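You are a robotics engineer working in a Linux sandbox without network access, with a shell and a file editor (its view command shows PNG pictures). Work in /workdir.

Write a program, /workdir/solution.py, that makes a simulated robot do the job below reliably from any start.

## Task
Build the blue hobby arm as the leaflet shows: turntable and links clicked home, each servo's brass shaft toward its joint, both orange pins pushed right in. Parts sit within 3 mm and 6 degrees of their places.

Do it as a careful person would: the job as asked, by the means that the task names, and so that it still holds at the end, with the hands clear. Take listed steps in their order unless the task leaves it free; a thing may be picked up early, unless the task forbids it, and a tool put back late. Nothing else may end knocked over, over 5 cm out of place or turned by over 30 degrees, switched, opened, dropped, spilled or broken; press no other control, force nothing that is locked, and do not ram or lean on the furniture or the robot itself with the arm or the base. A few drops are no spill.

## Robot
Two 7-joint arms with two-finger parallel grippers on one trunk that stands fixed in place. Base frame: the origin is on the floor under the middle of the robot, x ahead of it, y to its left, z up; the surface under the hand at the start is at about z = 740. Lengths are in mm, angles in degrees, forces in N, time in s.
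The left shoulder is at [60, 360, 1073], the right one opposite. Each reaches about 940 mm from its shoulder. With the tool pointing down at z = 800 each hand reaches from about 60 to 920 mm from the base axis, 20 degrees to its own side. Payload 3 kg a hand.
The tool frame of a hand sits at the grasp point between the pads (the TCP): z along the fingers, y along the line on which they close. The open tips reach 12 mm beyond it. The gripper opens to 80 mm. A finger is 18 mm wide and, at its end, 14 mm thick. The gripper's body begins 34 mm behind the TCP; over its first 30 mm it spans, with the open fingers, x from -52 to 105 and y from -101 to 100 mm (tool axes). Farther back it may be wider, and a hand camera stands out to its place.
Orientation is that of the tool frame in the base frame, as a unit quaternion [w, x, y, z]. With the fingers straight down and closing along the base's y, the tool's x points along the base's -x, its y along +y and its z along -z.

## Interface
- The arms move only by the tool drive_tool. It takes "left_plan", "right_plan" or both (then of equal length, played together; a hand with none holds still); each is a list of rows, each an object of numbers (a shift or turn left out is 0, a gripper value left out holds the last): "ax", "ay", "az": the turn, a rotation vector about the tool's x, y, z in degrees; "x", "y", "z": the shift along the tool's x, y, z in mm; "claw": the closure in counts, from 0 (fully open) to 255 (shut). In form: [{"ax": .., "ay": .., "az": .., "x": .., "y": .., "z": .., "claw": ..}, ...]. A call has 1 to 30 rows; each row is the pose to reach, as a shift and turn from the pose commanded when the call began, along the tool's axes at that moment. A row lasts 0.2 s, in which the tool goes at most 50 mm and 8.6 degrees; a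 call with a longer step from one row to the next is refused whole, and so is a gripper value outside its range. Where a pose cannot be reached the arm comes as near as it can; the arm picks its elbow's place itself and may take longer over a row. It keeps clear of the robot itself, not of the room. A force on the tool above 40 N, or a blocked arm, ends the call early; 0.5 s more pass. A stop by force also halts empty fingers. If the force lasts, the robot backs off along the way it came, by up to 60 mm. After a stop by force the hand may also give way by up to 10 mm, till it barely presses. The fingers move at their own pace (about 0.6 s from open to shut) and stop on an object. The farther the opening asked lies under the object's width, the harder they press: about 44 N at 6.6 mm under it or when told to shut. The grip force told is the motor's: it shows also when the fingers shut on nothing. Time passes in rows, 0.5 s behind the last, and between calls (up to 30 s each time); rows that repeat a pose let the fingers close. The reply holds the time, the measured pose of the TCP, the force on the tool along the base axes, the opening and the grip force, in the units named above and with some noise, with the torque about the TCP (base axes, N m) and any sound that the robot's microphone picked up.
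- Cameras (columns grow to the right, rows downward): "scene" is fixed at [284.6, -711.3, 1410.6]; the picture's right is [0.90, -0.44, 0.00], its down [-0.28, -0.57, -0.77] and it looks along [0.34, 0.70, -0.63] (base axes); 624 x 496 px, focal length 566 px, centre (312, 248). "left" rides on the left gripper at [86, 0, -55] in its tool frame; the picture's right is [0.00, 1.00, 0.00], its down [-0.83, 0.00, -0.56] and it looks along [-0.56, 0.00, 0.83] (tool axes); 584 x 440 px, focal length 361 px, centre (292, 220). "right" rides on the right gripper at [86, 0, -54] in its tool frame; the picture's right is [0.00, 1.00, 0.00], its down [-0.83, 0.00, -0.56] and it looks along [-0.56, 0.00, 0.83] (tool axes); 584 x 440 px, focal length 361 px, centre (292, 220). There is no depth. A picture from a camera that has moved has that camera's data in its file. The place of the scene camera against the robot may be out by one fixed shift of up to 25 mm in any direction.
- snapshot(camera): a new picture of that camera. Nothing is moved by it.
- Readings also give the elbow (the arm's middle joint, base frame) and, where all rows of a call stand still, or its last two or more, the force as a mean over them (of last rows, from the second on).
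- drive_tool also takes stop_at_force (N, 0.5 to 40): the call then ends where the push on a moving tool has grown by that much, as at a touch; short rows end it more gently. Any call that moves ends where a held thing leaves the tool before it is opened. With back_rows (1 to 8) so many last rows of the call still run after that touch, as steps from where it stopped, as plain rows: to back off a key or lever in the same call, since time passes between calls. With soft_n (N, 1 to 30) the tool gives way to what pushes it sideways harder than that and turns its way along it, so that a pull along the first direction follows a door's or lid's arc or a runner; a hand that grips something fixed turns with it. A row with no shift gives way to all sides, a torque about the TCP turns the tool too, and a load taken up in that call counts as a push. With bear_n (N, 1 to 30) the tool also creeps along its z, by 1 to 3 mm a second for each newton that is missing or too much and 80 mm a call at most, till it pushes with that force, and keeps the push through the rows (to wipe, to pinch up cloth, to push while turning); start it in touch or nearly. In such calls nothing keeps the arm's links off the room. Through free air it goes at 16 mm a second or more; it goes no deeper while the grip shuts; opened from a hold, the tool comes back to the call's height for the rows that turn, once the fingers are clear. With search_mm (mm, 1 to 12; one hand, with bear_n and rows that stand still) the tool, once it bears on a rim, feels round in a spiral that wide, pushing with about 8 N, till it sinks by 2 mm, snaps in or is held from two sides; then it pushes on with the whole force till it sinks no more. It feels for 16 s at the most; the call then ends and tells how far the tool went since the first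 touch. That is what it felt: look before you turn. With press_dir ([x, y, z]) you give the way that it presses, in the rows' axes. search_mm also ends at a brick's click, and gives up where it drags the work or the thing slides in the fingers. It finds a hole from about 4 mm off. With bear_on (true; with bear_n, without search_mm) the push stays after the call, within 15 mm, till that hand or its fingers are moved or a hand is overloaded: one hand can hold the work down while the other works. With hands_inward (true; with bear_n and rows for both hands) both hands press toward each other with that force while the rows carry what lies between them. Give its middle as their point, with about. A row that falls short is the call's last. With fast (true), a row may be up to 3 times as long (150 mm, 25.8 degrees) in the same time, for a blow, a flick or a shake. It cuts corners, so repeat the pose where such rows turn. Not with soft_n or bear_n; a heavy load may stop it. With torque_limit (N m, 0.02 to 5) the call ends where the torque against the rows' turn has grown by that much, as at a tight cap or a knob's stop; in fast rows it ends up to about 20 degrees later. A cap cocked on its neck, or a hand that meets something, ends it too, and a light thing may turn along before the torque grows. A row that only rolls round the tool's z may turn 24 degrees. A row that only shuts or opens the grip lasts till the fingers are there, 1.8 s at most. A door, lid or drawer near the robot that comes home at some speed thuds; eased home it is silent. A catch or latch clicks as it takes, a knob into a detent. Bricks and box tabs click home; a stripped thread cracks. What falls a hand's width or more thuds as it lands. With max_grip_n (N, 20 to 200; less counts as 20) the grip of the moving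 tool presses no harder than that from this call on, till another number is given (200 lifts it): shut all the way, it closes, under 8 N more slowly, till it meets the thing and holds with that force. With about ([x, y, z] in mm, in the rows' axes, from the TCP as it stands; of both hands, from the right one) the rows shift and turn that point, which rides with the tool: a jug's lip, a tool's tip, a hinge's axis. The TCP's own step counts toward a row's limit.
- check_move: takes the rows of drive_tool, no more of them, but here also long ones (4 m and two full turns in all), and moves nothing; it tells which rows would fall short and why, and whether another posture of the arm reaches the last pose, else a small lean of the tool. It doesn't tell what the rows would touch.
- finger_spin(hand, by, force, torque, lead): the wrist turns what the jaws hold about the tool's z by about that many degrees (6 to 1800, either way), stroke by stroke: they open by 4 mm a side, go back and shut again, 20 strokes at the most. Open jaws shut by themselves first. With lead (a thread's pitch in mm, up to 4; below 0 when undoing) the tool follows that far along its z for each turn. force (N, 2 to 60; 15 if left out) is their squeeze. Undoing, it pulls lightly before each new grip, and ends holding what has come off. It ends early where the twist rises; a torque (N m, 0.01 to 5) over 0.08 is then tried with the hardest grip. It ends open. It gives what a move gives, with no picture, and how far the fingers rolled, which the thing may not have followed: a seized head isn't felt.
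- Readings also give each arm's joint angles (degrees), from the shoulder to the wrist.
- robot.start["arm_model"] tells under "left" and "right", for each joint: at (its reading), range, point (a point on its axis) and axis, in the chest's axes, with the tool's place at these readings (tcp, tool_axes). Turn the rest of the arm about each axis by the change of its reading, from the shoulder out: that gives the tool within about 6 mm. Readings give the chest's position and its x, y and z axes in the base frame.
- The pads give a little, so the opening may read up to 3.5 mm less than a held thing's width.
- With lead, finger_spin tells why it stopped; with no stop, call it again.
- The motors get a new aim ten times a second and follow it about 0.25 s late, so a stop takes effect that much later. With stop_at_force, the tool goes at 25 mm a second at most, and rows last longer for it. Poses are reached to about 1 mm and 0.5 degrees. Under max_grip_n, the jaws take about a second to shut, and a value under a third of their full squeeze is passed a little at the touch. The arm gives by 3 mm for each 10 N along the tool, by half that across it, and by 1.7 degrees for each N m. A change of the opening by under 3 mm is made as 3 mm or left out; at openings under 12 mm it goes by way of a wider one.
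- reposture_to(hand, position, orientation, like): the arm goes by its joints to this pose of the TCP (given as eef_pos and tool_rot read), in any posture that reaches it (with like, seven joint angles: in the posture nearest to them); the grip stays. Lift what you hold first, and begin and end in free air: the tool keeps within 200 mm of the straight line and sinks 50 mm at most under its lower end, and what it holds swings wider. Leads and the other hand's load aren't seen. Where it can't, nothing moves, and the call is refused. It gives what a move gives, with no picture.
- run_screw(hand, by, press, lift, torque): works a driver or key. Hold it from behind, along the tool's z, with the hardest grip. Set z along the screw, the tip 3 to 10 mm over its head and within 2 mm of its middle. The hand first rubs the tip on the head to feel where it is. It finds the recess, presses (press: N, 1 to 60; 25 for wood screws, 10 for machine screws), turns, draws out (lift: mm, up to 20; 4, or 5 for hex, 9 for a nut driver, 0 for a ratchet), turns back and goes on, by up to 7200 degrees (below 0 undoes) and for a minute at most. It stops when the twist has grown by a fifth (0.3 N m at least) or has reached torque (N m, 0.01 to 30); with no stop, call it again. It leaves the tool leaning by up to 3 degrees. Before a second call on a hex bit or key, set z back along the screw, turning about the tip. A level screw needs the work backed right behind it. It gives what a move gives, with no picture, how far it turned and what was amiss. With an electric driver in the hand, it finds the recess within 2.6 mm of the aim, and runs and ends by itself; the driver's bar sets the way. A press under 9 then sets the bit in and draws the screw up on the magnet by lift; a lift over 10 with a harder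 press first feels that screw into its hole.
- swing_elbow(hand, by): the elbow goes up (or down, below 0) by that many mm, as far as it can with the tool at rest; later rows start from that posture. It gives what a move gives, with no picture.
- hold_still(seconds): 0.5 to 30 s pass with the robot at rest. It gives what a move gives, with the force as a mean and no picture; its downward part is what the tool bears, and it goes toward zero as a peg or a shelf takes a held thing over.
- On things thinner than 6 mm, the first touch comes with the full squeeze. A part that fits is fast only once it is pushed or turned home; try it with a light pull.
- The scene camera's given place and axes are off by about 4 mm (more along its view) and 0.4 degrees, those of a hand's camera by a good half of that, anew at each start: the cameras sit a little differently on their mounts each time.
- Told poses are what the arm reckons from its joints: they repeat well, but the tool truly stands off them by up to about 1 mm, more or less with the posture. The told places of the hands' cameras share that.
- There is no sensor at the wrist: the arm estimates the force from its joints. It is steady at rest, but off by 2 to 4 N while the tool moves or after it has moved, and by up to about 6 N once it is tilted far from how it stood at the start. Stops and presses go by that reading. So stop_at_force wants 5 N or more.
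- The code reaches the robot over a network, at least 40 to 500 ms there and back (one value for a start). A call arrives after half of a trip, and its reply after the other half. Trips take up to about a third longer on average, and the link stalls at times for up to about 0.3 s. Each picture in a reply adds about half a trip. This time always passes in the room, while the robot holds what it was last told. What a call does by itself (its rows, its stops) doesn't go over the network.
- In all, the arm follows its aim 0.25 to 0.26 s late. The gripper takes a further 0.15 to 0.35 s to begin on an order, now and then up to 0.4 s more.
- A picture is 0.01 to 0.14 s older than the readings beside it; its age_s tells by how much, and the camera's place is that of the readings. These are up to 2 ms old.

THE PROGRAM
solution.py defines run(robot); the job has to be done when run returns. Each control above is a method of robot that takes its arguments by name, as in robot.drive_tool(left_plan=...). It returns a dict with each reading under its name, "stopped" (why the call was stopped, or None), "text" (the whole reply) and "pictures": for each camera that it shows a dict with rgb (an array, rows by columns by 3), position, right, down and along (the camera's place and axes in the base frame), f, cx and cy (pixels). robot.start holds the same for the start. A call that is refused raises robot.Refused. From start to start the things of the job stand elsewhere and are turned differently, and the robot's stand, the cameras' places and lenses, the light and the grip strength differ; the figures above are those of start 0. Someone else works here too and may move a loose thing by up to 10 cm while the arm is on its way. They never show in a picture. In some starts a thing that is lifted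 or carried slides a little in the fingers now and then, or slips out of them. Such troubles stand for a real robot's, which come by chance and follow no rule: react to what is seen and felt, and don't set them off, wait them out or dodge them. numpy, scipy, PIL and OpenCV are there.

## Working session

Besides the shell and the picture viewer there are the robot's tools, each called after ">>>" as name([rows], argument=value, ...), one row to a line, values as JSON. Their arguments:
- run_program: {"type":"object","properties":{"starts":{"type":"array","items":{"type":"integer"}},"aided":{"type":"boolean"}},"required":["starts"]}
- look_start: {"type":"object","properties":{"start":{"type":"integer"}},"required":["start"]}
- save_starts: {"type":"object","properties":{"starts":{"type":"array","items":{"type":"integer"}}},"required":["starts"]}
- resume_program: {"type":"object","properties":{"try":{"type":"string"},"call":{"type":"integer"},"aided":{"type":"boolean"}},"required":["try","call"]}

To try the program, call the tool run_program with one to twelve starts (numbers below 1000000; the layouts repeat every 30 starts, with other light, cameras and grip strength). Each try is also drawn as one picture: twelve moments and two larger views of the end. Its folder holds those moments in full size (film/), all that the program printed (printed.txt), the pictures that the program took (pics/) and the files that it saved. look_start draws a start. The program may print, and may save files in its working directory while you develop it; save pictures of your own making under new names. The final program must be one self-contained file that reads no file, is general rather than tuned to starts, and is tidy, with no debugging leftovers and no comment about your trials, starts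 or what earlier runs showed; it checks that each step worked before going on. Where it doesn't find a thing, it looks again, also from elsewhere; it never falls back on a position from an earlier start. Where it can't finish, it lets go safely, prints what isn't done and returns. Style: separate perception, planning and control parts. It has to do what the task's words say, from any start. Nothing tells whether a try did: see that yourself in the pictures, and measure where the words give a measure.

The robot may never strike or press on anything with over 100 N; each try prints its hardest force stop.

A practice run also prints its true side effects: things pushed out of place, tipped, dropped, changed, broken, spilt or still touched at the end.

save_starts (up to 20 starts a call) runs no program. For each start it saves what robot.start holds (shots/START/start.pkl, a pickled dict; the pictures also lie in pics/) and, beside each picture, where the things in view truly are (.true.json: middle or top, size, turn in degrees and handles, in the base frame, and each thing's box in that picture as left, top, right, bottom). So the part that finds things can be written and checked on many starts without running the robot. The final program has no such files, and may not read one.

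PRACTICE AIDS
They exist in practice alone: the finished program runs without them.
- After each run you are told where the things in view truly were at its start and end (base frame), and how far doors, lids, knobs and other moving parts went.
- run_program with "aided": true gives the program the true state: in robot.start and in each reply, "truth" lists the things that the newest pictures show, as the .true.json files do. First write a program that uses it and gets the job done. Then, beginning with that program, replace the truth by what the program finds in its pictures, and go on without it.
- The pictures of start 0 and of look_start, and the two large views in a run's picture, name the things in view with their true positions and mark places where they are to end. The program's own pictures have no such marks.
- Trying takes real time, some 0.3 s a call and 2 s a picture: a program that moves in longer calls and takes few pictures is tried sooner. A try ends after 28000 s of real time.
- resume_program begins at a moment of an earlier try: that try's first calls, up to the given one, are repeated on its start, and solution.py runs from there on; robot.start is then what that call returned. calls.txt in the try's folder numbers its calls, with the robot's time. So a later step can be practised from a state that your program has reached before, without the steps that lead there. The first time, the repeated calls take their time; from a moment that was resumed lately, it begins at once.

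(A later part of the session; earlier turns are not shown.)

```bash
cd /workdir && cat src/f_search.py src/ff_scene.py
```

```text
class Template:
    """Points that a kind of thing fills, and points just beside it that it leaves empty."""

    def __init__(self, kind):
        points, normals, colours = kind.skin
        shape, known = kind.shape, ~np.isin(colours, (BRASS, OTHER))
        order = np.flatnonzero(known)[np.argsort(np.linalg.norm(points[known] - kind.mass_centre, axis=1))]
        chosen = order[spread(points[order], 110)]
        self.filled, self.normals = points[chosen] - 0.6 * normals[chosen], normals[chosen]
        self.mirrors = colours[chosen] == METAL
        self.gap = 3 + shape.radius / 20
        rims = shape.creases[0][spread(shape.creases[0], 140)]
        around = rims[:, None] + 1.4 * self.gap * sphere(60)
        room = np.minimum(shape.depths(around.reshape(-1, 3)).min(1).reshape(len(rims), -1), self.gap)
        outward = rims + 1.4 * self.gap * unit(np.maximum(room - 0.6 * self.gap, 0) @ sphere(60))
        self.empty = outward[shape.depth(outward) > 0.7 * self.gap][:70]
        self.colours = sorted({shown for colour in set(colours[known]) if np.mean(colours == colour) > 0.03
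                               for shown in SHOWN_AS[colour]})

    def weights(self, poses):
        """Shiny metal shows its own colour only where it faces up."""
        weights = np.where(self.mirrors & (poses[..., 2, :3] @ self.normals.T < 0.6), 0.01, 1)
        return weights / weights.sum(-1, keepdims=True)


class LeafletTemplate(Template):
    """A leaflet shows best by its foot and its sides, against the bare table."""

    def __init__(self, kind):
        super().__init__(kind)
        foot, sides = np.linspace(-200, 200, 25), [(side, z) for side in (-1, 1) for z in (10, 40, 70, 100, 130)]
        filled = np.array([(-170, 36, 70)] + [(x, 8, 8) for x in foot] + [(x, 36, 70) for x in foot[::2]]
                          + [(side * 202, z / 2 + 2, z) for side, z in sides])
        empty = np.array([(x, -10, 0) for x in foot] + [(side * 222, z / 2, z - 10) for side, z in sides])
        self.filled, self.empty = filled[spread(filled, 48)], empty[spread(empty, 35)]
        self.normals, self.mirrors = np.zeros((48, 3)), np.zeros(48, bool)


@lru_cache(None)
def template_of(kind):
    return LeafletTemplate(kind) if kind is LEAFLET else Template(kind)


class Field:
    """How strongly some views deny, from 0 to 1, that an unknown thing of some colours fills a place."""

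    def __init__(self, views, colours, bodies, low, high, cell):
        self.low, self.cell = np.array(low, float), cell
        counts = np.ceil((high - self.low) / cell).astype(int) + 1
        sums = np.zeros((*counts[::-1], 2), np.uint16)
        for view in views:
            own = np.isin(view.colours, colours)
            distance = cv2.distanceTransform((~own).astype(np.uint8), cv2.DIST_L2, 3) * view.scale
            weight = np.where(own | (view.colours == WOOD), 100, 50) * (view.clear & (view.scale > 0))
            weight[own & widened(view.silhouette(bodies), 2)] = 0
            votes = np.dstack([np.minimum(distance / (2.4 * cell), 1) * weight, weight]).astype(np.uint16)
            for level, layer in enumerate(sums):
                corner = self.low + level * cell * Z
                if corner[2] < view.eye[2] - 30:
                    layer += view.on_level(votes, corner, cell, counts[:2])
        doubt = np.float32(6 * min(len(views), 12))
        self.values = (sums[..., 0] + doubt / 2) / (sums[..., 1] + doubt)
        self.open = np.ones(self.values.shape[1:], np.uint8)
        for shape, where in bodies:
            self.fill(shape, where)

    def fill(self, shape, where):
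        """No other thing can be where a known one is."""
        cells = (apply(where, shape.corners) - self.low)[:, ::-1] / self.cell
        window = tuple(slice(*np.clip([math.ceil(low), math.ceil(high)], 0, count))
                       for low, high, count in zip(cells.min(0), cells.max(0), self.values.shape))
        points = self.low + self.cell * np.moveaxis(np.mgrid[window][::-1], 0, -1)
        self.values[window][shape.gap(apply(inverse(where), points), 0) < -1] = 1

    def rule_out(self, centre, radius):
        cv2.circle(self.open, np.rint((centre - self.low)[:2] / self.cell).astype(int), round(radius / self.cell), 0, -1)

    def read(self, points):
        cells = np.moveaxis((points - self.low) / self.cell, -1, 0)[::-1]
        return ndimage.map_coordinates(self.values, cells, order=1, mode="nearest")

    @staticmethod
    def misfit(filled, weights, empty):
        return (filled * weights).sum(-1) + np.maximum(0.45 - empty, 0).mean(-1)

    def cost(self, template, poses):
        filled = apply(poses, template.filled)
        sunk = np.maximum(TABLE - filled[..., 2].min(-1), 0) / 20
        return sunk + self.misfit(self.read(filled), template.weights(poses), self.read(apply(poses, template.empty)))

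    def seeds(self, level):
        """The cells of a level that stand out most as filled."""
        layer = self.values[level]
        standing_out = (cv2.blur(layer, (15, 15)) - 2 * layer)[::2, ::2]
        rows, columns = np.nonzero((layer < 0.35)[::2, ::2] * self.open[::2, ::2])
        best = np.argsort(-standing_out[rows, columns])[:1200]
        return 2 * (rows[best] * layer.shape[1] + columns[best])

    def sweep(self, kind, leanings):
        """Poses on the table in these leanings and in all turns, each at its best place, and their costs."""
        template, (levels, rows, columns) = template_of(kind), self.values.shape
        count = max(16, round(math.pi * kind.shape.radius / (1.3 * self.cell)))
        yaws = np.arange(count) * 360 / count
        turns = np.array([turn(Z, yaw) for yaw in (yaws[np.abs(yaws - 270) < 40] if kind is LEAFLET else yaws)])
        found, costs, seeds = [], [], lru_cache(None)(self.seeds)
        for leaning in leanings:
            weights = template.weights(leaning)
            order = np.argsort(-weights, kind="stable")[:36]
            points, weights = np.vstack([template.filled[order], template.empty[:24]]), weights[order]
            anchor = apply(leaning, points[0])
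            starts = seeds(min(max(round(anchor[2] / self.cell), 0), levels - 1))
            for turned in turns @ shift(*-anchor[:2], 0) @ leaning if len(starts) else ():
                cells = np.rint(apply(turned, points) / self.cell).astype(int)
                offsets = (np.clip(cells[:, 2], 0, levels - 1) * rows + cells[:, 1]) * columns + cells[:, 0]
                first = self.values.take(starts[:, None] + offsets[:10], mode="clip").sum(1)
                likely = starts[np.argsort(first)[:max(len(starts) // 4, 60)]]
                values = self.values.take(likely[:, None] + offsets, mode="clip")
                cost = self.misfit(values[:, :36], weights / weights.sum(), values[:, 36:])
                row, column = divmod(likely[cost.argmin()], columns)
                found.append(shift(self.low + self.cell * np.array([column, row, 0])) @ turned)
                costs.append(cost.min())
        return np.array(found).reshape(-1, 4, 4), np.array(costs)

    def settle(self, kind, poses, level):
        """Lets poses slide and turn, on the level or freely, to where they cost least."""
        template, everyone = template_of(kind), np.arange(len(poses))
        axes = np.diag([1, 1, 1] + [1.4 / kind.shape.radius] * 3)[[0, 1, 5] if level else range(6)]
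        for size in np.geomspace(1.6 * self.cell, 0.2 * self.cell, 10):
            steps = size * np.vstack([np.zeros(6), axes, -axes])
            centres = apply(poses, kind.shape.centre)
            tries = nudged(poses[:, None], steps, centres[:, None])
            costs = self.cost(template, tries)
            gains = np.maximum(costs[:, :1] - costs, 0)
            joint = nudged(poses, gains / (gains.max(1, keepdims=True) + 1e-9) @ steps, centres)
            tries = np.concatenate([tries, joint[:, None]], 1)
            costs = np.column_stack([costs, self.cost(template, joint)])
            poses = tries[everyone, costs.argmin(1)]
        return poses, costs.min(1)

    def candidates(self, kind, resting):
        """The likeliest poses of a thing that rests on the table or on a plate, or else that leans on something."""
        leanings = kind.leanings if not resting else kind.rests if kind.upright else np.vstack(
            [kind.rests, shift(0, 0, 5) @ kind.rests])
        poses, costs = distinct(kind, *self.sweep(kind, leanings), 40, 2 * self.cell)
        if len(poses):
            poses, costs = distinct(kind, *self.settle(kind, poses, resting), 10 if resting else 20, 2.5 * self.cell)
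        return poses[costs < costs.min(initial=1) + 0.12]


def distinct(kind, poses, costs, count, apart):
    """The cheapest poses that lie so far apart, and their costs."""
    order, kept = np.argsort(costs)[:40 * count], []
    while len(order) and len(kept) < count:
        kept.append(order[0])
        order = order[kind.apart(poses[order[0]], poses[order]) > apart]
    return poses[kept], costs[kept]


class Match:
    """A pose of a thing, refined in some views, and how well it explains them."""

    def __init__(self, kind, guess, views, bodies, **how):
        self.kind = kind
        self.pose, self.sightings = refine(kind, guess, views, bodies, **how)
        self.support, self.lines = evidence(self.sightings)
        self.likeness = likeness(kind, self.pose, views, bodies)
        self.merit = (self.support - 0.3) * (self.likeness + 0.2) * math.sqrt(self.lines)

    def fits(self, view):
        """Whether one of the views, by itself, does not deny the match."""
        support, lines = evidence([sighting for sighting in self.sightings if sighting.view is view])
        return lines < 25 or support > 0.4

    def as_seen(self, view):
        """The pose at which one of the views, with its own small error, shows the thing."""
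        wobble = next((sighting.wobble for sighting in self.sightings if sighting.view is view), np.zeros(6))
        return nudged(self.pose, wobble, apply(self.pose, self.kind.shape.centre))

    @property
    def is_sound(self):
        return self.support > 0.45 and self.likeness > 0.35


def is_possible(kind, where, bodies):
    """Whether a thing there would be on or near the table, and not inside another."""
    points = apply(where, kind.skin[0])
    deepest = min([shape.gap(apply(inverse(place), points), 0).min() for shape, place in bodies], default=0)
    return TABLE - 3.5 < points[:, 2].min() < TABLE + 45 and deepest > -3.5


def best_views(views, point, count):
    """So many of the views that show a point: near ones, from different sides."""
    views = [view for view in views for pixel in [view.project(point[None])[0]]
             if view.covers(pixel, 8)[0] and view.at(view.clear, pixel)[0]]
    ways = np.array([view.eye - point for view in views]).reshape(-1, 3)
    worth, chosen = np.linalg.norm(ways, axis=1) ** -0.5, []
    while len(chosen) < min(count, len(views)):
        chosen.append(worth.argmax())
        worth = worth * np.minimum(1.2 * np.linalg.norm(unit(ways) - unit(ways[chosen[-1]]), axis=1) + 0.05, 1)
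        worth[chosen] = -1
    return [views[i] for i in chosen]


def locate(kind, views, bodies, low, high, good):
    """The pose in an area of the table at which a thing best explains what the known bodies do not, or None.
    The search ends early when the thing's lines have a good support."""
    cell = max(2.5, kind.shape.radius / 40)
    height = min(kind.shape.high[2], 140) if kind.upright else 2 * kind.shape.radius + 10
    field = Field(views, template_of(kind).colours, bodies, (*low, TABLE), np.array([*high, TABLE + height]), cell)
    matches, reach = [], 2 + kind.shape.radius / 40
    for resting in (True, True, True) if kind.upright else (True, False) * 3:
        guesses = field.candidates(kind, resting)
        if not len(guesses):
            continue
        rough = [refine(kind, guess, best_views(views, apply(guess, kind.mass_centre), 5), bodies, reach=reach,
                        shares=(1, 0.5, 0.2)) for guess in guesses]
        rough = [(where, (0.3 - support) * math.sqrt(lines)) for where, seen in rough
                 for support, lines in [evidence(seen)] if is_possible(kind, where, bodies)]
        for where in distinct(kind, *map(np.array, zip(*rough)), 3, 2)[0] if rough else ():
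            match = Match(kind, where, views, bodies, reach=reach)
            if match.is_sound and is_possible(kind, match.pose, bodies):
                matches.append(match)
        if matches and max(matches, key=lambda match: match.merit).support > good:
            break
        if kind.upright or not resting:
            field.rule_out(apply(guesses[0], template_of(kind).filled[0]), 0.7 * kind.shape.radius + 10)
    return max(matches, key=lambda match: match.merit, default=None)


class Clutter:
    """Whatever else stands on an area of the table, as the distance from it of each cell of a grid."""

    CELL, HEIGHT = 3.0, 190

    def __init__(self, views, bodies, low, high):
        self.low = np.array([*low, TABLE], np.float32)
        field = Field(views, range(1, 10), bodies, self.low, np.array([*high, TABLE + 120]), self.CELL)
        known = np.zeros(field.values.shape[1:], np.uint8)
        for corners in (apply(where, solid.corners) for shape, where in bodies for solid in shape.solids):
            cv2.fillConvexPoly(known, cv2.convexHull(np.rint((corners - self.low)[:, :2] / self.CELL).astype(np.int32)), 1)
        heights = np.logical_and.accumulate(field.values[2:] < 0.22).sum(0) * ~widened(known, 2)
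        heights = cv2.morphologyEx(heights.astype(np.uint8), cv2.MORPH_OPEN, np.ones((3, 3), np.uint8))
        patches = ndimage.label(heights > 1)[0]
        beyond_edges = np.isin(patches, [0, *patches[:, 0], *patches[-1]])
        self.heights = np.where(beyond_edges, 0, heights + 2)
        empty = np.arange(round(self.HEIGHT / self.CELL))[:, None, None] >= self.heights
        distance = np.full(empty.shape, np.inf) if empty.all() else ndimage.distance_transform_edt(empty)
        self.distance = ((distance - 0.5) * self.CELL).astype(np.float32).T
        bare = ndimage.binary_closing((field.values[0] > 0.5) | widened(known, 6), iterations=3)
        self.bare = ndimage.distance_transform_edt(bare) * self.CELL

    def bare_spots(self, spacing):
        """Places on the table, and how far the bare table reaches round each."""
        stride = round(spacing / self.CELL)
        rows, columns = np.mgrid[:len(self.bare):stride, :self.bare.shape[1]:stride].reshape(2, -1)
        return self.low + self.CELL * np.column_stack([columns, rows, 0 * rows]), self.bare[rows, columns]

    def gap(self, points):
        cells = np.rint((points - self.low) / self.CELL)
        inside = np.clip(cells, 0, np.array(self.distance.shape, np.float32) - 1)
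        beyond = np.abs(cells - inside).max(-1) * self.CELL
        return np.hypot(self.distance[tuple(np.moveaxis(inside.astype(np.int32), -1, 0))] + 1.5, beyond) - 1.5


def spreads(millimetres, degrees):
    return np.array([millimetres] * 3 + [math.radians(degrees)] * 3)


ARM_WOBBLE, NO_WOBBLE = spreads(0.8, 0.25), spreads(0.08, 0.04)


def find_base(views):
    """The base, with its screws across the robot's line of sight, or None."""
    field = Field(views, [BLUE], [], (300, -500, TABLE), np.array([1000, 400, TABLE + 30]), 2.5)
    guesses = [shift(guess[:3, 3]) @ turn(Z, -90) for guess in field.candidates(BASE, True)]
    matches = [Match(BASE, guess, views, [], reach=5, wobble=spreads(2, 0.4)) for guess in guesses]
    best = max(matches, key=lambda match: match.merit, default=None)
    return Thing(BASE, best.pose) if best and best.is_sound else None


def misplacement(step, seat, where):
    """How far a part stands out of its seat, how far it is off to the side, and by what angle it is turned."""
    kind = step.kind
    local = inverse(seat) @ where @ kind.symmetries
    local = local[angle_between(local, np.eye(4)).argmin()]
    offset = apply(local, kind.shape.centre) - kind.shape.centre
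    angle = angle_between(local, np.eye(4)) if len(kind.symmetries) == 1 else np.degrees(np.arccos(min(local[2, 2], 1)))
    return -offset @ step.way, np.linalg.norm(np.cross(offset, step.way)), angle


class Scene:
    """What is known of the table: the things on it, which of them are built in, and the clutter."""

    EXPECTED = (LEAFLET, LEAFLET, TURNTABLE, LINK_STAND, FINGER_STAND, UPPER_ARM, FOREARM, PALM, FINGER, FINGER,
                LARGE_SERVO, SMALL_SERVO, RING, MOTOR, PIN, PIN)

    def __init__(self, base, views):
        self.base, self.things, self.built, self.clutter = base, [base], [base], None
        self.good = 0.78 * evidence(calibrate(base, views))[0]

    def bodies(self, *without):
        return [thing.body for thing in self.things if thing not in without]

    def loose(self, kind=None):
        return [thing for thing in self.things
                if thing not in self.built and thing.kind.sites and kind in (None, thing.kind)]

    def parent(self, step):
        return next(thing for thing in self.built if thing.kind is step.parent)

    def seat(self, step):
        return self.parent(step).pose @ step.seat

    def missing(self):
        kinds = list(self.EXPECTED)
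        for thing in self.things[1:]:
            kinds.remove(thing.kind)
        return kinds

    def search(self, kind, views, area=None):
        """Adds a thing of the kind that the views show in the area, if there is one, and returns it."""
        middle = self.base.centre[:2]
        whole = middle + (((100, -950), (420, 350)) if kind is LEAFLET else ((-400, -480), (300, 290)))
        low, high = whole if area is None else np.clip(area, *whole)
        match = locate(kind, views, self.bodies(), low, high, self.good)
        if match:
            self.things.append(Thing(kind, match.pose))
        return match and self.things[-1]

    def map_clutter(self, views):
        middle = self.base.centre[:2]
        self.clutter = Clutter(views, self.bodies(), middle - (420, 720), middle + (320, 300))

    def review(self, thing, views):
        """Corrects the pose of a loose thing, which may also be the other way round, from close
        views. Returns the match, or None if they do not show it there."""
        kind, bodies = thing.kind, self.bodies(thing)
        twins = kind.half_turns if kind in (LARGE_SERVO, SMALL_SERVO) else []
        guesses = [thing.pose @ twin for twin in [np.eye(4), *twins]]
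        best = max((Match(kind, guess, views, bodies, slack=spreads(1.2, 2), wobble=ARM_WOBBLE) for guess in guesses),
                   key=lambda match: match.merit)
        if not best.is_sound:
            return None
        thing.pose = best.pose
        return best

    def anchor(self, parent, views, bodies):
        """Corrects the views' cameras by where they show a built part."""
        slack = spreads(0.02, 0.02) if parent is self.base else spreads(0.6, 0.7)
        match = Match(parent.kind, parent.pose, views, self.bodies(parent) + bodies, slack=slack, wobble=ARM_WOBBLE)
        parent.pose = match.pose
        for view in views:
            view.correct(match.pose @ inverse(match.as_seen(view)))
        return match

    def in_jaws(self, load, views, wobble):
        """Corrects where the load sits in the hand of the first view, also if it has slid. Returns the match."""
        kind, tool = load.kind, views[0].tool
        axes, lever = tool[:3, :3], apply(tool, load.centre) - tool[:3, 3]
        rates = np.block([[axes, np.cross(axes.T, lever).T], [np.zeros((3, 3)), axes]])
        slack = rates @ np.diag([2, 0.5, 2, *np.radians([1, 4, 1])]) ** 2 @ rates.T
        slides = [np.eye(4)] + [shift(x, 0, z) @ turn(Y, angle) for angle in (0, -10, 10, -22, 22)
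                                for x, z in [(0, 0), *circle(6, 6)]][1:]
        best = None
        for slide in slides:
            match = Match(kind, tool @ slide @ load.pose, views, self.bodies(), slack=slack, wobble=wobble)
            best = match if best is None or match.merit > best.merit else best
            if best.support > self.good or not best.lines:
                break
        if best.is_sound:
            load.pose = inverse(tool) @ best.as_seen(views[0])
        return best
```

```bash
cd /workdir && cat src/g_arm.py src/i_machine.py dev/hooks.py
```

```text
# ============================================================== PLANNING

HANDS = ("left", "right")
SIDE = {"left": 1, "right": -1}
DOWNWARD = np.diag([-1.0, 1.0, -1.0])


def other(hand):
    return "left" if hand == "right" else "right"


class Arm:
    """The kinematics of one arm. Joint angles are in radians."""

    BALL_RADII = np.array([95, 85, 75, 75, 75, 70, 65, 65, 65, 62, 55, 55, 52], float)

    def __init__(self, start, hand):
        model, chest = start["arm_model"][hand], np.array(start["chest position"])
        self.hand = hand
        self.home = np.radians(model["at"])
        self.low, self.high = np.radians(model["range"]).T
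        self.high[5] = min(self.high[5], math.radians(140))
        self.points, self.axes = np.array(model["point"]) + chest, unit(model["axis"])
        self.tool = pose(Rotation.from_matrix(np.array(model["tool_axes"]).T).as_matrix(), model["tcp"] + chest)
        self.skews = np.cross(np.eye(3), self.axes[:, None])
        self.samples, self.sample_tools = self.sample_postures()
        self.index = cKDTree(self.features(self.sample_tools))

    def forward(self, joints):
        """The tool's poses, and a point and the axis of every joint."""
        turns = np.atleast_2d(joints) - self.home
        count = len(turns)
        spin, place = np.broadcast_to(np.eye(3), (count, 3, 3)), np.zeros((count, 3))
        points, axes = np.empty((count, 7, 3)), np.empty((count, 7, 3))
        for i, skew in enumerate(self.skews):
            points[:, i], axes[:, i] = spin @ self.points[i] + place, spin @ self.axes[i]
            angle = turns[:, i, None, None]
            spin = spin @ (np.eye(3) + np.sin(angle) * skew + (1 - np.cos(angle)) * (skew @ skew))
            place = points[:, i] - spin @ self.points[i]
        moves = np.tile(np.eye(4), (count, 1, 1))
        moves[:, :3, :3], moves[:, :3, 3] = spin, place
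        return moves @ self.tool, points, axes

    def balls(self, joints):
        """The centres of balls that cover the links up to the wrist."""
        tools, points, axes = self.forward(joints)
        shoulder, upper, elbow, wrist = points[:, 0], points[:, 2], points[:, 3], points[:, 5]
        centres = [shoulder - 170 * Z, shoulder]
        centres += [shoulder + share * (upper - shoulder) for share in (0.4, 0.8)]
        centres += [elbow + share * (wrist - elbow) for share in (0, 0.2, 0.4, 0.6, 0.8, 1)]
        centres += [wrist + side * axes[:, 5] for side in (-65, 65)]
        return np.stack(centres + [(wrist + tools[:, :3, 3] - 207 * tools[:, :3, 2]) / 2], 1)

    def sample_postures(self):
        """Postures with the elbow up and the hand over the table, as seeds for solve."""
        reach = np.radians([[-95, -60, -75, 30, -150, -25, 0], [95, 85, 75, 165, 150, 130, 0]])
        joints = np.random.default_rng(0).uniform(*reach, (60000, 7))
        tools = self.forward(joints)[0]
        inside = ((tools[:, :3, 3] > (200, -700, TABLE - 40)) & (tools[:, :3, 3] < (1000, 700, TABLE + 520))).all(1)
        keep = inside & (tools[:, 2, 2] < 0.6)
        return joints[keep], tools[keep]

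    @staticmethod
    def features(tools):
        return np.hstack([tools[:, :3, 3] / 250, tools[:, :3, 2]])

    def strain(self, joints):
        """How awkward postures are: near a limit, stretched out or with the elbow swung out."""
        share = (2 * joints - self.low - self.high) / (self.high - self.low)
        stretch = np.maximum(math.radians(60) - joints[..., 3], 0)
        return 1.5 * (share ** 8).sum(-1) + 0.3 * joints[..., 2] ** 2 + 0.08 * joints[..., 4] ** 2 + 3 * stretch ** 2

    def solve(self, goals, seeds, ease=True, margin=6):
        """Joint angles that reach the goals, and whether they do."""
        joints = np.broadcast_to(seeds, (len(goals), 7)).copy()
        low, high = self.low + math.radians(margin), self.high - math.radians(margin)
        for rounds_left in range(26 if ease else 12, -1, -1):
            tools, points, axes = self.forward(joints)
            spin = Rotation.from_matrix(goals[:, :3, :3] @ np.swapaxes(tools[:, :3, :3], 1, 2)).as_rotvec()
            error = np.hstack([(goals[:, :3, 3] - tools[:, :3, 3]) / 300, spin])
            size = np.linalg.norm(error, axis=1)
            if not rounds_left:
                return joints, size < 0.003
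            error *= np.minimum(1, 0.5 / (size + 1e-9))[:, None]
            rates = np.concatenate([np.cross(axes, tools[:, None, :3, 3] - points) / 300, axes], 2)
            pull = np.zeros_like(joints)
            if ease and rounds_left > 5:
                pull = -0.5 * ((2 * joints - low - high) / (high - low)) ** 7 - joints * (0, 0, 0.12, 0, 0.03, 0, 0)
            jacobian = np.swapaxes(rates, 1, 2)
            wanted = error[..., None] - jacobian @ pull[..., None]
            step = pull + (rates @ np.linalg.solve(jacobian @ rates + 3e-4 * np.eye(6), wanted))[..., 0]
            joints = np.clip(joints + step, low, high)

    def postures(self, goals, near, count=2):
        """Several tries at each goal: joint angles (goals x tries x 7) and costs (inf: not reached)."""
        nearest = self.index.query(self.features(goals), count)[1]
        seeds, tools = self.samples[nearest], self.sample_tools[nearest]
        across = np.swapaxes(tools[..., :3, :2], -1, -2) @ goals[:, None, :3, :1]
        roll = np.arctan2(across[..., 1, 0], across[..., 0, 0]) * np.sign(self.axes[6] @ self.tool[:3, 2])
        middle = (self.low[6] + self.high[6]) / 2
        seeds[..., 6] = (roll - middle + np.pi) % (2 * np.pi) + middle - np.pi
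        seeds = np.concatenate([seeds, np.tile(near, (len(goals), 1, 1))], 1)
        joints, reached = self.solve(np.repeat(goals, count + 1, 0), seeds.reshape(-1, 7))
        cost = np.where(reached, self.strain(joints) + 0.04 * np.abs(joints - near).sum(1), np.inf)
        return joints.reshape(len(goals), -1, 7), cost.reshape(len(goals), -1)


class Space:
    """All that a hand has to keep clear of: the table, shaped things, clutter and balls."""

    def __init__(self, bodies, clutter=None, balls=()):
        self.bodies, self.clutter, self.balls = bodies, clutter, balls

    def plus(self, *bodies):
        return Space(self.bodies + list(bodies), self.clutter, self.balls)

    def beside(self, arm, joints, opening):
        """This space with an arm standing in it."""
        tool, balls = arm.forward(joints)[0][0], zip(arm.balls(joints)[0], Arm.BALL_RADII)
        return Space(self.bodies + [(hand_shape(round(opening)), tool)], self.clutter, [*self.balls, *balls])

    def gaps(self, frames, points, limit):
        """How far the points, carried by each of the frames, are from anything."""
        middle = (points.min(0) + points.max(0)) / 2
        reach = np.linalg.norm(points - middle, axis=1).max() + limit
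        centres = apply(frames, middle[None])[:, 0]
        placed_points = apply(frames.astype(np.float32), points)
        gaps = np.minimum(placed_points[..., 2] - TABLE, limit)
        if self.clutter:
            gaps = np.minimum(gaps, self.clutter.gap(placed_points))
        for shape, where in self.bodies:
            local = apply(inverse(where), centres)
            near = np.linalg.norm(local - np.clip(local, shape.low, shape.high), axis=1) < reach
            if near.any():
                local = apply((inverse(where) @ frames[near]).astype(np.float32), points)
                gaps[near] = np.minimum(gaps[near], shape.gap(local, limit))
        for centre, radius in self.balls:
            near = np.linalg.norm(centres - centre, axis=1) < reach + radius
            gaps[near] = np.minimum(gaps[near], np.linalg.norm(placed_points[near] - centre, axis=2) - radius)
        return gaps

    def hidden(self, eye, points):
        """Which of the points the eye cannot see."""
        hidden, ways = np.zeros(len(points), bool), unit(points - eye)
        for shape, where in self.bodies:
            if np.linalg.norm(np.cross(apply(where, shape.centre) - eye, ways), axis=1).min() < shape.radius:
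                hidden |= shape.hits(apply(inverse(where), eye), apply(inverse(where), points))[0] < 1
        return hidden

    def hand_room(self, tools, opening, enough=8):
        """The spare room round a hand at each pose; below 0 it touches something."""
        points, needs = hand_points(round(opening))
        batches = np.array_split(tools, len(tools) // 150 + 1)
        return np.concatenate([(self.gaps(batch, points, enough + 8) - needs).min(1) for batch in batches])

    def part_room(self, poses, kind, enough=8):
        points = np.vstack([kind.skin[0][::3], kind.shape.creases[0][::3]]).astype(np.float32)
        return self.gaps(poses, points, enough).min(1)

    def arm_room(self, arm, joints):
        centres = arm.balls(joints)[:, 4:].reshape(-1, 3).astype(np.float32)
        gaps = self.gaps(np.eye(4)[None], centres, 110)[0].reshape(-1, len(Arm.BALL_RADII) - 4)
        return (gaps - Arm.BALL_RADII[4:]).min(1) - 10


class Mover:
    """Plans the moves of one arm, with its opening and its load, through a space."""

    def __init__(self, arm, space, joints, opening, load=None):
        self.arm, self.space, self.joints, self.opening, self.load = arm, space, joints, opening, load

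    def room(self, tools, enough=14):
        room = self.space.hand_room(tools, self.opening, enough)
        if self.load:
            room = np.minimum(room, self.space.part_room(tools @ self.load.pose, self.load.kind, enough))
        return room

    def postures(self, goals):
        """The best posture at each goal that keeps the arm clear, and its cost."""
        joints, costs = self.arm.postures(goals, self.joints)
        reached = np.isfinite(costs)
        if reached.any():
            costs[reached] += np.where(self.space.arm_room(self.arm, joints[reached]) < 0, np.inf, 0)
        best = np.arange(len(goals)), costs.argmin(1)
        return joints[best], costs[best]

    def is_free(self, start, end):
        """Whether the joints can turn straight from one posture to another. Close to its
        ends, the way needs no more room than they have."""
        length = np.abs(end - start) @ (700, 700, 550, 550, 330, 300, 130)
        shares = np.linspace(0, 1, int(length / 22) + 3)
        joints = start + (end - start) * shares[:, None]
        room = np.minimum(self.room(self.arm.forward(joints)[0]), self.space.arm_room(self.arm, joints) + 10)
        allowed = np.minimum(room[0] + 0.05 * length * shares, room[-1] + 0.05 * length * (1 - shares)) - 0.5
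        return bool((room >= np.minimum(allowed, 12)).all())

    def by_ways(self, joints):
        """Postures near one with the hand raised or drawn back."""
        tool = self.arm.forward(joints)[0][0]
        back = unit(self.arm.points[0] - tool[:3, 3]) * (1, 1, 0)
        offsets = [70 * Z, 150 * Z, 240 * Z + 60 * back, 100 * Z + 140 * back, 40 * Z - 80 * tool[:3, 2],
                   280 * Z + 200 * back]
        goals = np.array([shift(offset) @ tool for offset in offsets])
        found, reached = self.arm.solve(goals, joints, margin=2)
        return [*found[reached], np.concatenate([self.arm.home[:4], joints[4:]]),
                np.concatenate([self.arm.home[:6], joints[6:]])]

    def path(self, goal):
        """Postures that lead to the goal through free air, or None."""
        if self.is_free(self.joints, goal):
            return [goal]
        vias = np.array(self.by_ways(self.joints) + self.by_ways(goal) + [self.arm.home])
        clear = (self.room(self.arm.forward(vias)[0]) > 12) & (self.space.arm_room(self.arm, vias) > 2)
        nodes = np.vstack([self.joints, goal, vias[clear]])
        lengths = np.abs(nodes[:, None] - nodes) @ (2, 2, 1, 1.5, 0.5, 0.5, 0.3) + 0.5
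        lengths[0, 1] = lengths[1, 0] = np.inf
        checked = set()
        while True:
            before = dijkstra(lengths, indices=0, return_predecessors=True)[1]
            if before[1] < 0:
                return None
            route = [1]
            while route[0]:
                route.insert(0, before[route[0]])
            for a, b in zip(route, route[1:]):
                if (a, b) not in checked and not self.is_free(nodes[a], nodes[b]):
                    lengths[a, b] = lengths[b, a] = np.inf
                    break
                checked.add((a, b))
            else:
                return list(nodes[route[1:]])

    def stages(self, start, end):
        """The way between two postures, cut so that the tool goes nearly straight in each stage."""
        track = self.arm.forward(np.linspace(start, end, 17))[0][:, :3, 3]
        aside = np.linalg.norm(track - np.linspace(track[0], track[-1], 17), axis=1).max()
        if aside < 110 and track[:, 2].min() > min(track[0, 2], track[-1, 2]) - 30:
            return [end]
        middle = (start + end) / 2
        return self.stages(start, middle) + self.stages(middle, end)


# =============================================================== CONTROL


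class Trouble(Exception):
    """Something did not go as planned."""


def rows_to(start, goal, pace, ending):
    """The rows that lead straight from one pose to another, slowly over so many mm at the end."""
    move = inverse(start) @ goal
    step = np.concatenate([move[:3, 3], Rotation.from_matrix(move[:3, :3]).as_rotvec(degrees=True)])
    length = max(np.linalg.norm(step[:3]), 2.5 * np.linalg.norm(step[3:]), 0.01)
    ending = min(ending, length)
    marks = [*np.linspace(0, length - ending, math.ceil((length - ending) / pace) + 1)[1:],
             *np.linspace(length - ending, length, math.ceil(ending / 1.5) + 1)[1:], length, length]
    return [dict(zip(("x", "y", "z", "ax", "ay", "az"), (step * mark / length).tolist())) for mark in marks]


class Machine:
    """The robot's arms, jaws and cameras, with poses as the rigs correct them."""

    def __init__(self, robot):
        self.robot, self.readings = robot, dict(robot.start)
        self.arms = {hand: Arm(robot.start, hand) for hand in HANDS}
        self.rigs = {hand: Rig(inverse(self.told_tool(hand)) @ told_camera(robot.start["pictures"][hand]))
                     for hand in HANDS}

    def call(self, control, **arguments):
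        try:
            reply = getattr(self.robot, control)(**arguments)
        except self.robot.Refused as refusal:
            raise Trouble(f"the robot refused a move: {refusal}") from None
        self.readings.update(reply)
        return reply

    def told_tool(self, hand):
        turned = Rotation.from_quat(np.roll(self.readings[hand + "_tool_rot"], -1))
        return pose(turned.as_matrix(), self.readings[hand + "_eef_pos"])

    def tool(self, hand):
        return self.rigs[hand].true_tool(self.told_tool(hand))

    def joints(self, hand):
        return np.radians(self.readings[hand + "_joint angles"])

    def opening(self, hand):
        return float(np.clip(self.readings[hand + "_grip_width"], 0, 80))

    def picture(self, hand):
        return self.call("snapshot", camera=hand)["pictures"][hand]

    def drive(self, hand, rows, **how):
        return self.call("drive_tool", **{hand + "_plan": rows}, **how)

    def set_opening(self, hand, opening):
        self.drive(hand, [{"claw": round(255 * (1 - opening / 80))}] * 2)

    def glide(self, hand, goal, pace=12, ending=0, **how):
        """Moves the tool straight to a nearby pose; returns why it stopped early, if it did."""
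        return self.drive(hand, rows_to(self.tool(hand), goal, pace, ending), **how)["stopped"]

    def feel(self, hand, goal, force=7, ending=14):
        """Glides gently, and stops at a touch; returns how far short of the goal the tool is."""
        self.glide(hand, goal, 5, ending, stop_at_force=force)
        return np.linalg.norm((self.tool(hand) - goal)[:3, 3])

    def bear(self, hand, way, force, rows=8, **how):
        """Pushes along a direction with a force."""
        return self.drive(hand, [{}] * rows, bear_n=force, press_dir=(way @ self.tool(hand)[:3, :3]).tolist(), **how)

    def travel(self, mover, tool, joints):
        """Takes an arm through free air to a pose, in the posture nearest to these joints."""
        arm, hand = mover.arm, mover.arm.hand
        path = mover.path(arm.solve(tool[None], joints, ease=False, margin=3)[0][0])
        if path is None:
            raise Trouble(f"the {hand} arm has no free way")
        stages = [stage for start, end in zip([mover.joints] + path, path) for stage in mover.stages(start, end)]
        goals = [*arm.forward(np.array(stages))[0][:-1], shift(self.rigs[hand].offset) @ tool]
        for goal, posture in zip(goals, stages):
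            turned = np.roll(Rotation.from_matrix(goal[:3, :3]).as_quat(), 1)
            reply = self.call("reposture_to", hand=hand, position=goal[:3, 3].tolist(), orientation=turned.tolist(),
                              like=np.degrees(posture).tolist())
            if reply["stopped"]:
                raise Trouble(f"the {hand} arm stopped: {reply['stopped']}")


# ---------------------------------------------------------------- dev hooks
import pickle, time, os, traceback, builtins
from PIL import Image
KINDS = {k.name: k for k in list(globals().values()) if isinstance(k, Kind)}
LOG = open('log.txt', 'w'); CALLS = [0]; T0 = time.time(); SHORT = []; NPIC = [0]; BUILDER = [None]
np.set_printoptions(precision=2, suppress=True, linewidth=200)
def log(*a): builtins.print(f'[{CALLS[0]} {time.time()-T0:.0f}s]', *a, file=LOG, flush=True)
def print(*a): log('PRINT', *a); SHORT.append(f'{CALLS[0]}:' + ' '.join(map(str, a)).replace('Trying again: ', '')); troubles()
NTROUBLE = [0]; MAX_TROUBLES = 99
def troubles():
    NTROUBLE[0] += 1
    if NTROUBLE[0] >= MAX_TROUBLES: raise KeyboardInterrupt
def tilt(T): return round(math.degrees(math.acos(np.clip(-T[2, 2], -1, 1))))
def wrap(cls, name, after=None, before=None):
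    f = getattr(cls, name)
    def g(self, *a, **k):
        if before: before(self, *a, **k)
        r = f(self, *a, **k)
        if after: after(self, r, *a, **k)
        return r
    setattr(cls, name, g)
def _call(self, r, control, **k):
    CALLS[0] += 1
    if control == 'snapshot': return
    h = k.get('hand') or ('left' if 'left_plan' in k else 'right')
    extra = [l for l in r['text'].split('\n') if not l.startswith(('time_s', 'left', 'right', 'chest'))]
    if control == 'drive_tool' or extra or r['stopped']:
        log('   ', control[:5], h[0], {a: b for a, b in k.items() if a in ('stop_at_force', 'bear_n', 'search_mm')}, r[h + '_eef_pos'], 'F', r[h + '_ft_force'], 'w', r[h + '_grip_width'], '|'.join(extra).replace('the force on the tool changed by as much as was asked','TOUCH').replace('the commanded pose is now the measured one','')[:260])
wrap(Machine, 'call', _call)
def overlay(name, views, items, bodies):
    ims = []
    for v in views:
        im = cv2.resize((255 * (v.rgb / 255.) ** 0.8).astype(np.uint8), None, fx=1.5, fy=1.5, interpolation=cv2.INTER_CUBIC)
        for (kind, where), col in zip(items, ((255, 0, 0), (0, 255, 0), (255, 255, 0))):
            p, _ = v.lines(kind.shape, where, bodies + [(k.shape, w) for k, w in items if w is not where])
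            for u, w in ((v.project(apply(where, p))[0] + .5) * 1.5 - .5): cv2.circle(im, (round(u), round(w)), 0, col, -1)
        ims.append(im[::-1, ::-1])
    if ims: Image.fromarray(np.hstack(ims)).save(f'o{CALLS[0]:03d}_{name}.jpg', quality=88)
def mtext(m): return 'None' if m is None else f'sup {m.support:.2f} {[round(float(s.support()),2) for s in m.sightings]} like {m.likeness:.2f} n {m.lines} wob {[np.abs(s.wobble[:3]).max().round(1).item() for s in m.sightings]}'
def delta(a, b, c): return (step_between(a, b, c) * [1, 1, 1, 57.3, 57.3, 57.3]).round(1).tolist()
OLD = {}
def _review(self, m, thing, views):
    log('review', thing.kind.name, mtext(m), delta(OLD['p'], thing.pose, thing.centre)); overlay('review', views, [(thing.kind, thing.pose)], self.bodies(thing))
wrap(Scene, 'review', _review, lambda self, thing, views: OLD.update(p=thing.pose))
wrap(Scene, 'anchor', lambda self, m, parent, views, bodies: (log('anchor', parent.kind.name, mtext(m), delta(OLD['p'], parent.pose, parent.centre)), OLD.update(parent=parent)), lambda self, parent, *a: OLD.update(p=parent.pose))
def _jaws(self, m, load, views, wobble):
    log('in_jaws', mtext(m), delta(OLD['p'], load.pose, np.zeros(3))); par = OLD.get('parent') or self.base
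    overlay('jaws', views, [(load.kind, m.pose), (par.kind, par.pose)], self.bodies(par))
wrap(Scene, 'in_jaws', _jaws, lambda self, load, *a: OLD.update(p=load.pose))
wrap(Scene, 'search', lambda self, t, kind, *a: log('search', kind.name, t and ((t.centre - self.base.centre).round(), t.pose[2, :3])))
_mis = misplacement
def misplacement(step, seat, where):
    r = _mis(step, seat, where); log('misplacement out/aside/angle', np.array(r)); return r
def _measure(self, out, step, part, views):
    par = self.scene.parent(step); log('measure', out); overlay('measure', views, [(part.kind, part.pose), (par.kind, par.pose)], self.scene.bodies(par, part))
wrap(Builder, 'measure', _measure)
def acc(a): return f'{a.arm.hand} grip {a.grip.tool[:3,3].round()} w{a.grip.width} tilt {tilt(a.tool)} open {a.opening} cost {a.cost:.1f}+{a.extra:.1f} at {a.tool[:3,3].round(1)}'
wrap(Worker, 'grasp', None, lambda self, thing, pick, views: log('GRASP', thing.kind.name, acc(pick)))
wrap(Builder, 'fit', None, lambda self, step, f: log('FIT', step.kind.name, acc(f)))
wrap(Builder, 'line_up', lambda self, g, *a: log('goal', (shift(self.machine.rigs[self.holder].offset) @ g)[:3, 3].round(1)))
wrap(Builder, 'press', None, lambda self, step, part: (log('PRESS'), SHORT.append('press')))
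wrap(Worker, 'lay_down', None, lambda self: (log('LAY DOWN'), SHORT.append('lay ' + self.load.kind.name)))
wrap(Worker, 'hand_over', None, lambda self, h: (log('HANDOVER', acc(h.taker), h.where[:3, 3].round()), SHORT.append('handover')))
def state(b):
    sc = b.scene
    return dict(start={k: v for k, v in b.machine.robot.start.items() if k not in ('truth',)}, rigs={h: r.__dict__ for h, r in b.machine.rigs.items()},
                things=[(t.kind.name, t.pose) for t in sc.things], built=[sc.things.index(t) for t in sc.built], good=sc.good,
                load=b.load and (b.holder, b.load.kind.name, b.load.pose, b.width), last_seen={k.name: v for k, v in b.last_seen.items()})
def checkpoint(b, *a, **k):
    st = state(b); st['start'] = OLD.setdefault('start', {k: v for k, v in st['start'].items() if k != 'pictures'}); st['clutter'] = OLD['clutter']
    pickle.dump(st, open(f'cp{CALLS[0]:03d}.pkl', 'wb')); log('CHECKPOINT')
def _survey(self, views):
    c = dict(self.scene.clutter.__dict__); c['distance'] = np.minimum(c['distance'], 1e4).astype(np.float16)
    pickle.dump(c, open('clutter.pkl', 'wb')); OLD['clutter'] = os.path.abspath('clutter.pkl'); checkpoint(self)
    log('base', self.scene.base.pose[:3, 3], 'good', self.scene.good, 'missing', [k.name for k in self.scene.missing()], 'views', len(views))
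    if SAVE_VIEWS: pickle.dump([(v.rgb, v.focal, v.centre, v.told_tool, v.opening, [h for h in HANDS if self.machine.rigs[h] is v.rig][0]) for v in views], open('views.pkl', 'wb'))
wrap(Worker, 'survey', _survey)
for name in ('fetch', 'deliver', 'set_aside'): wrap(Builder, name, None, checkpoint)
def restore(b, path):
    import glob
    st = pickle.load(open(path, 'rb')); sc = b.scene = Scene.__new__(Scene); b.unseen = None
    sc.things = [Thing(KINDS[n], p) for n, p in st['things']]; sc.base = sc.things[0]; sc.built = [sc.things[i] for i in st['built']]; sc.good = st['good']
    cl = st['clutter'] if os.path.exists(st['clutter']) else os.path.join(os.path.dirname(path), 'clutter.pkl')
    sc.clutter = Clutter.__new__(Clutter); sc.clutter.__dict__ = pickle.load(open(cl, 'rb')); sc.clutter.distance = sc.clutter.distance.astype(np.float32)
    OLD['clutter'], OLD['start'] = os.path.abspath(cl), st['start']
    for h in HANDS: b.machine.rigs[h].__dict__ = st['rigs'][h]
    if st['load']: b.holder, b.load, b.width = st['load'][0], Thing(KINDS[st['load'][1]], st['load'][2]), st['load'][3]
    b.last_seen = {KINDS[n]: v for n, v in st['last_seen'].items()}
    return st
_run = run
def run(robot):
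    try:
        if RESUME:
            st = pickle.load(open(RESUME, 'rb')); CALLS[0] = int(os.path.basename(RESUME)[2:-4])
            b = Builder.__new__(Builder); now = dict(robot.start)
            class R:
                start = {**st['start'], **now, 'arm_model': st['start']['arm_model'], 'chest position': st['start']['chest position'],
                         'pictures': {h: dict(right=X, down=Y, along=Z, position=X) for h in HANDS}}
                def __getattr__(self, n): return getattr(robot, n)
            Builder.__init__(b, R()); restore(b, RESUME)
            EXPERIMENT(b) if EXPERIMENT else b.assemble()
        elif ONLY_SURVEY: Builder(robot).survey()
        else: _run(robot)
    except KeyboardInterrupt: pass
    except Exception:
        log(traceback.format_exc()); SHORT.append(traceback.format_exc()[-200:])
    builtins.print(f'{CALLS[0]} calls {time.time()-T0:.0f}s;', '; '.join(SHORT)[-900:])
RESUME = EXPERIMENT = None; ONLY_SURVEY = SAVE_VIEWS = False
```

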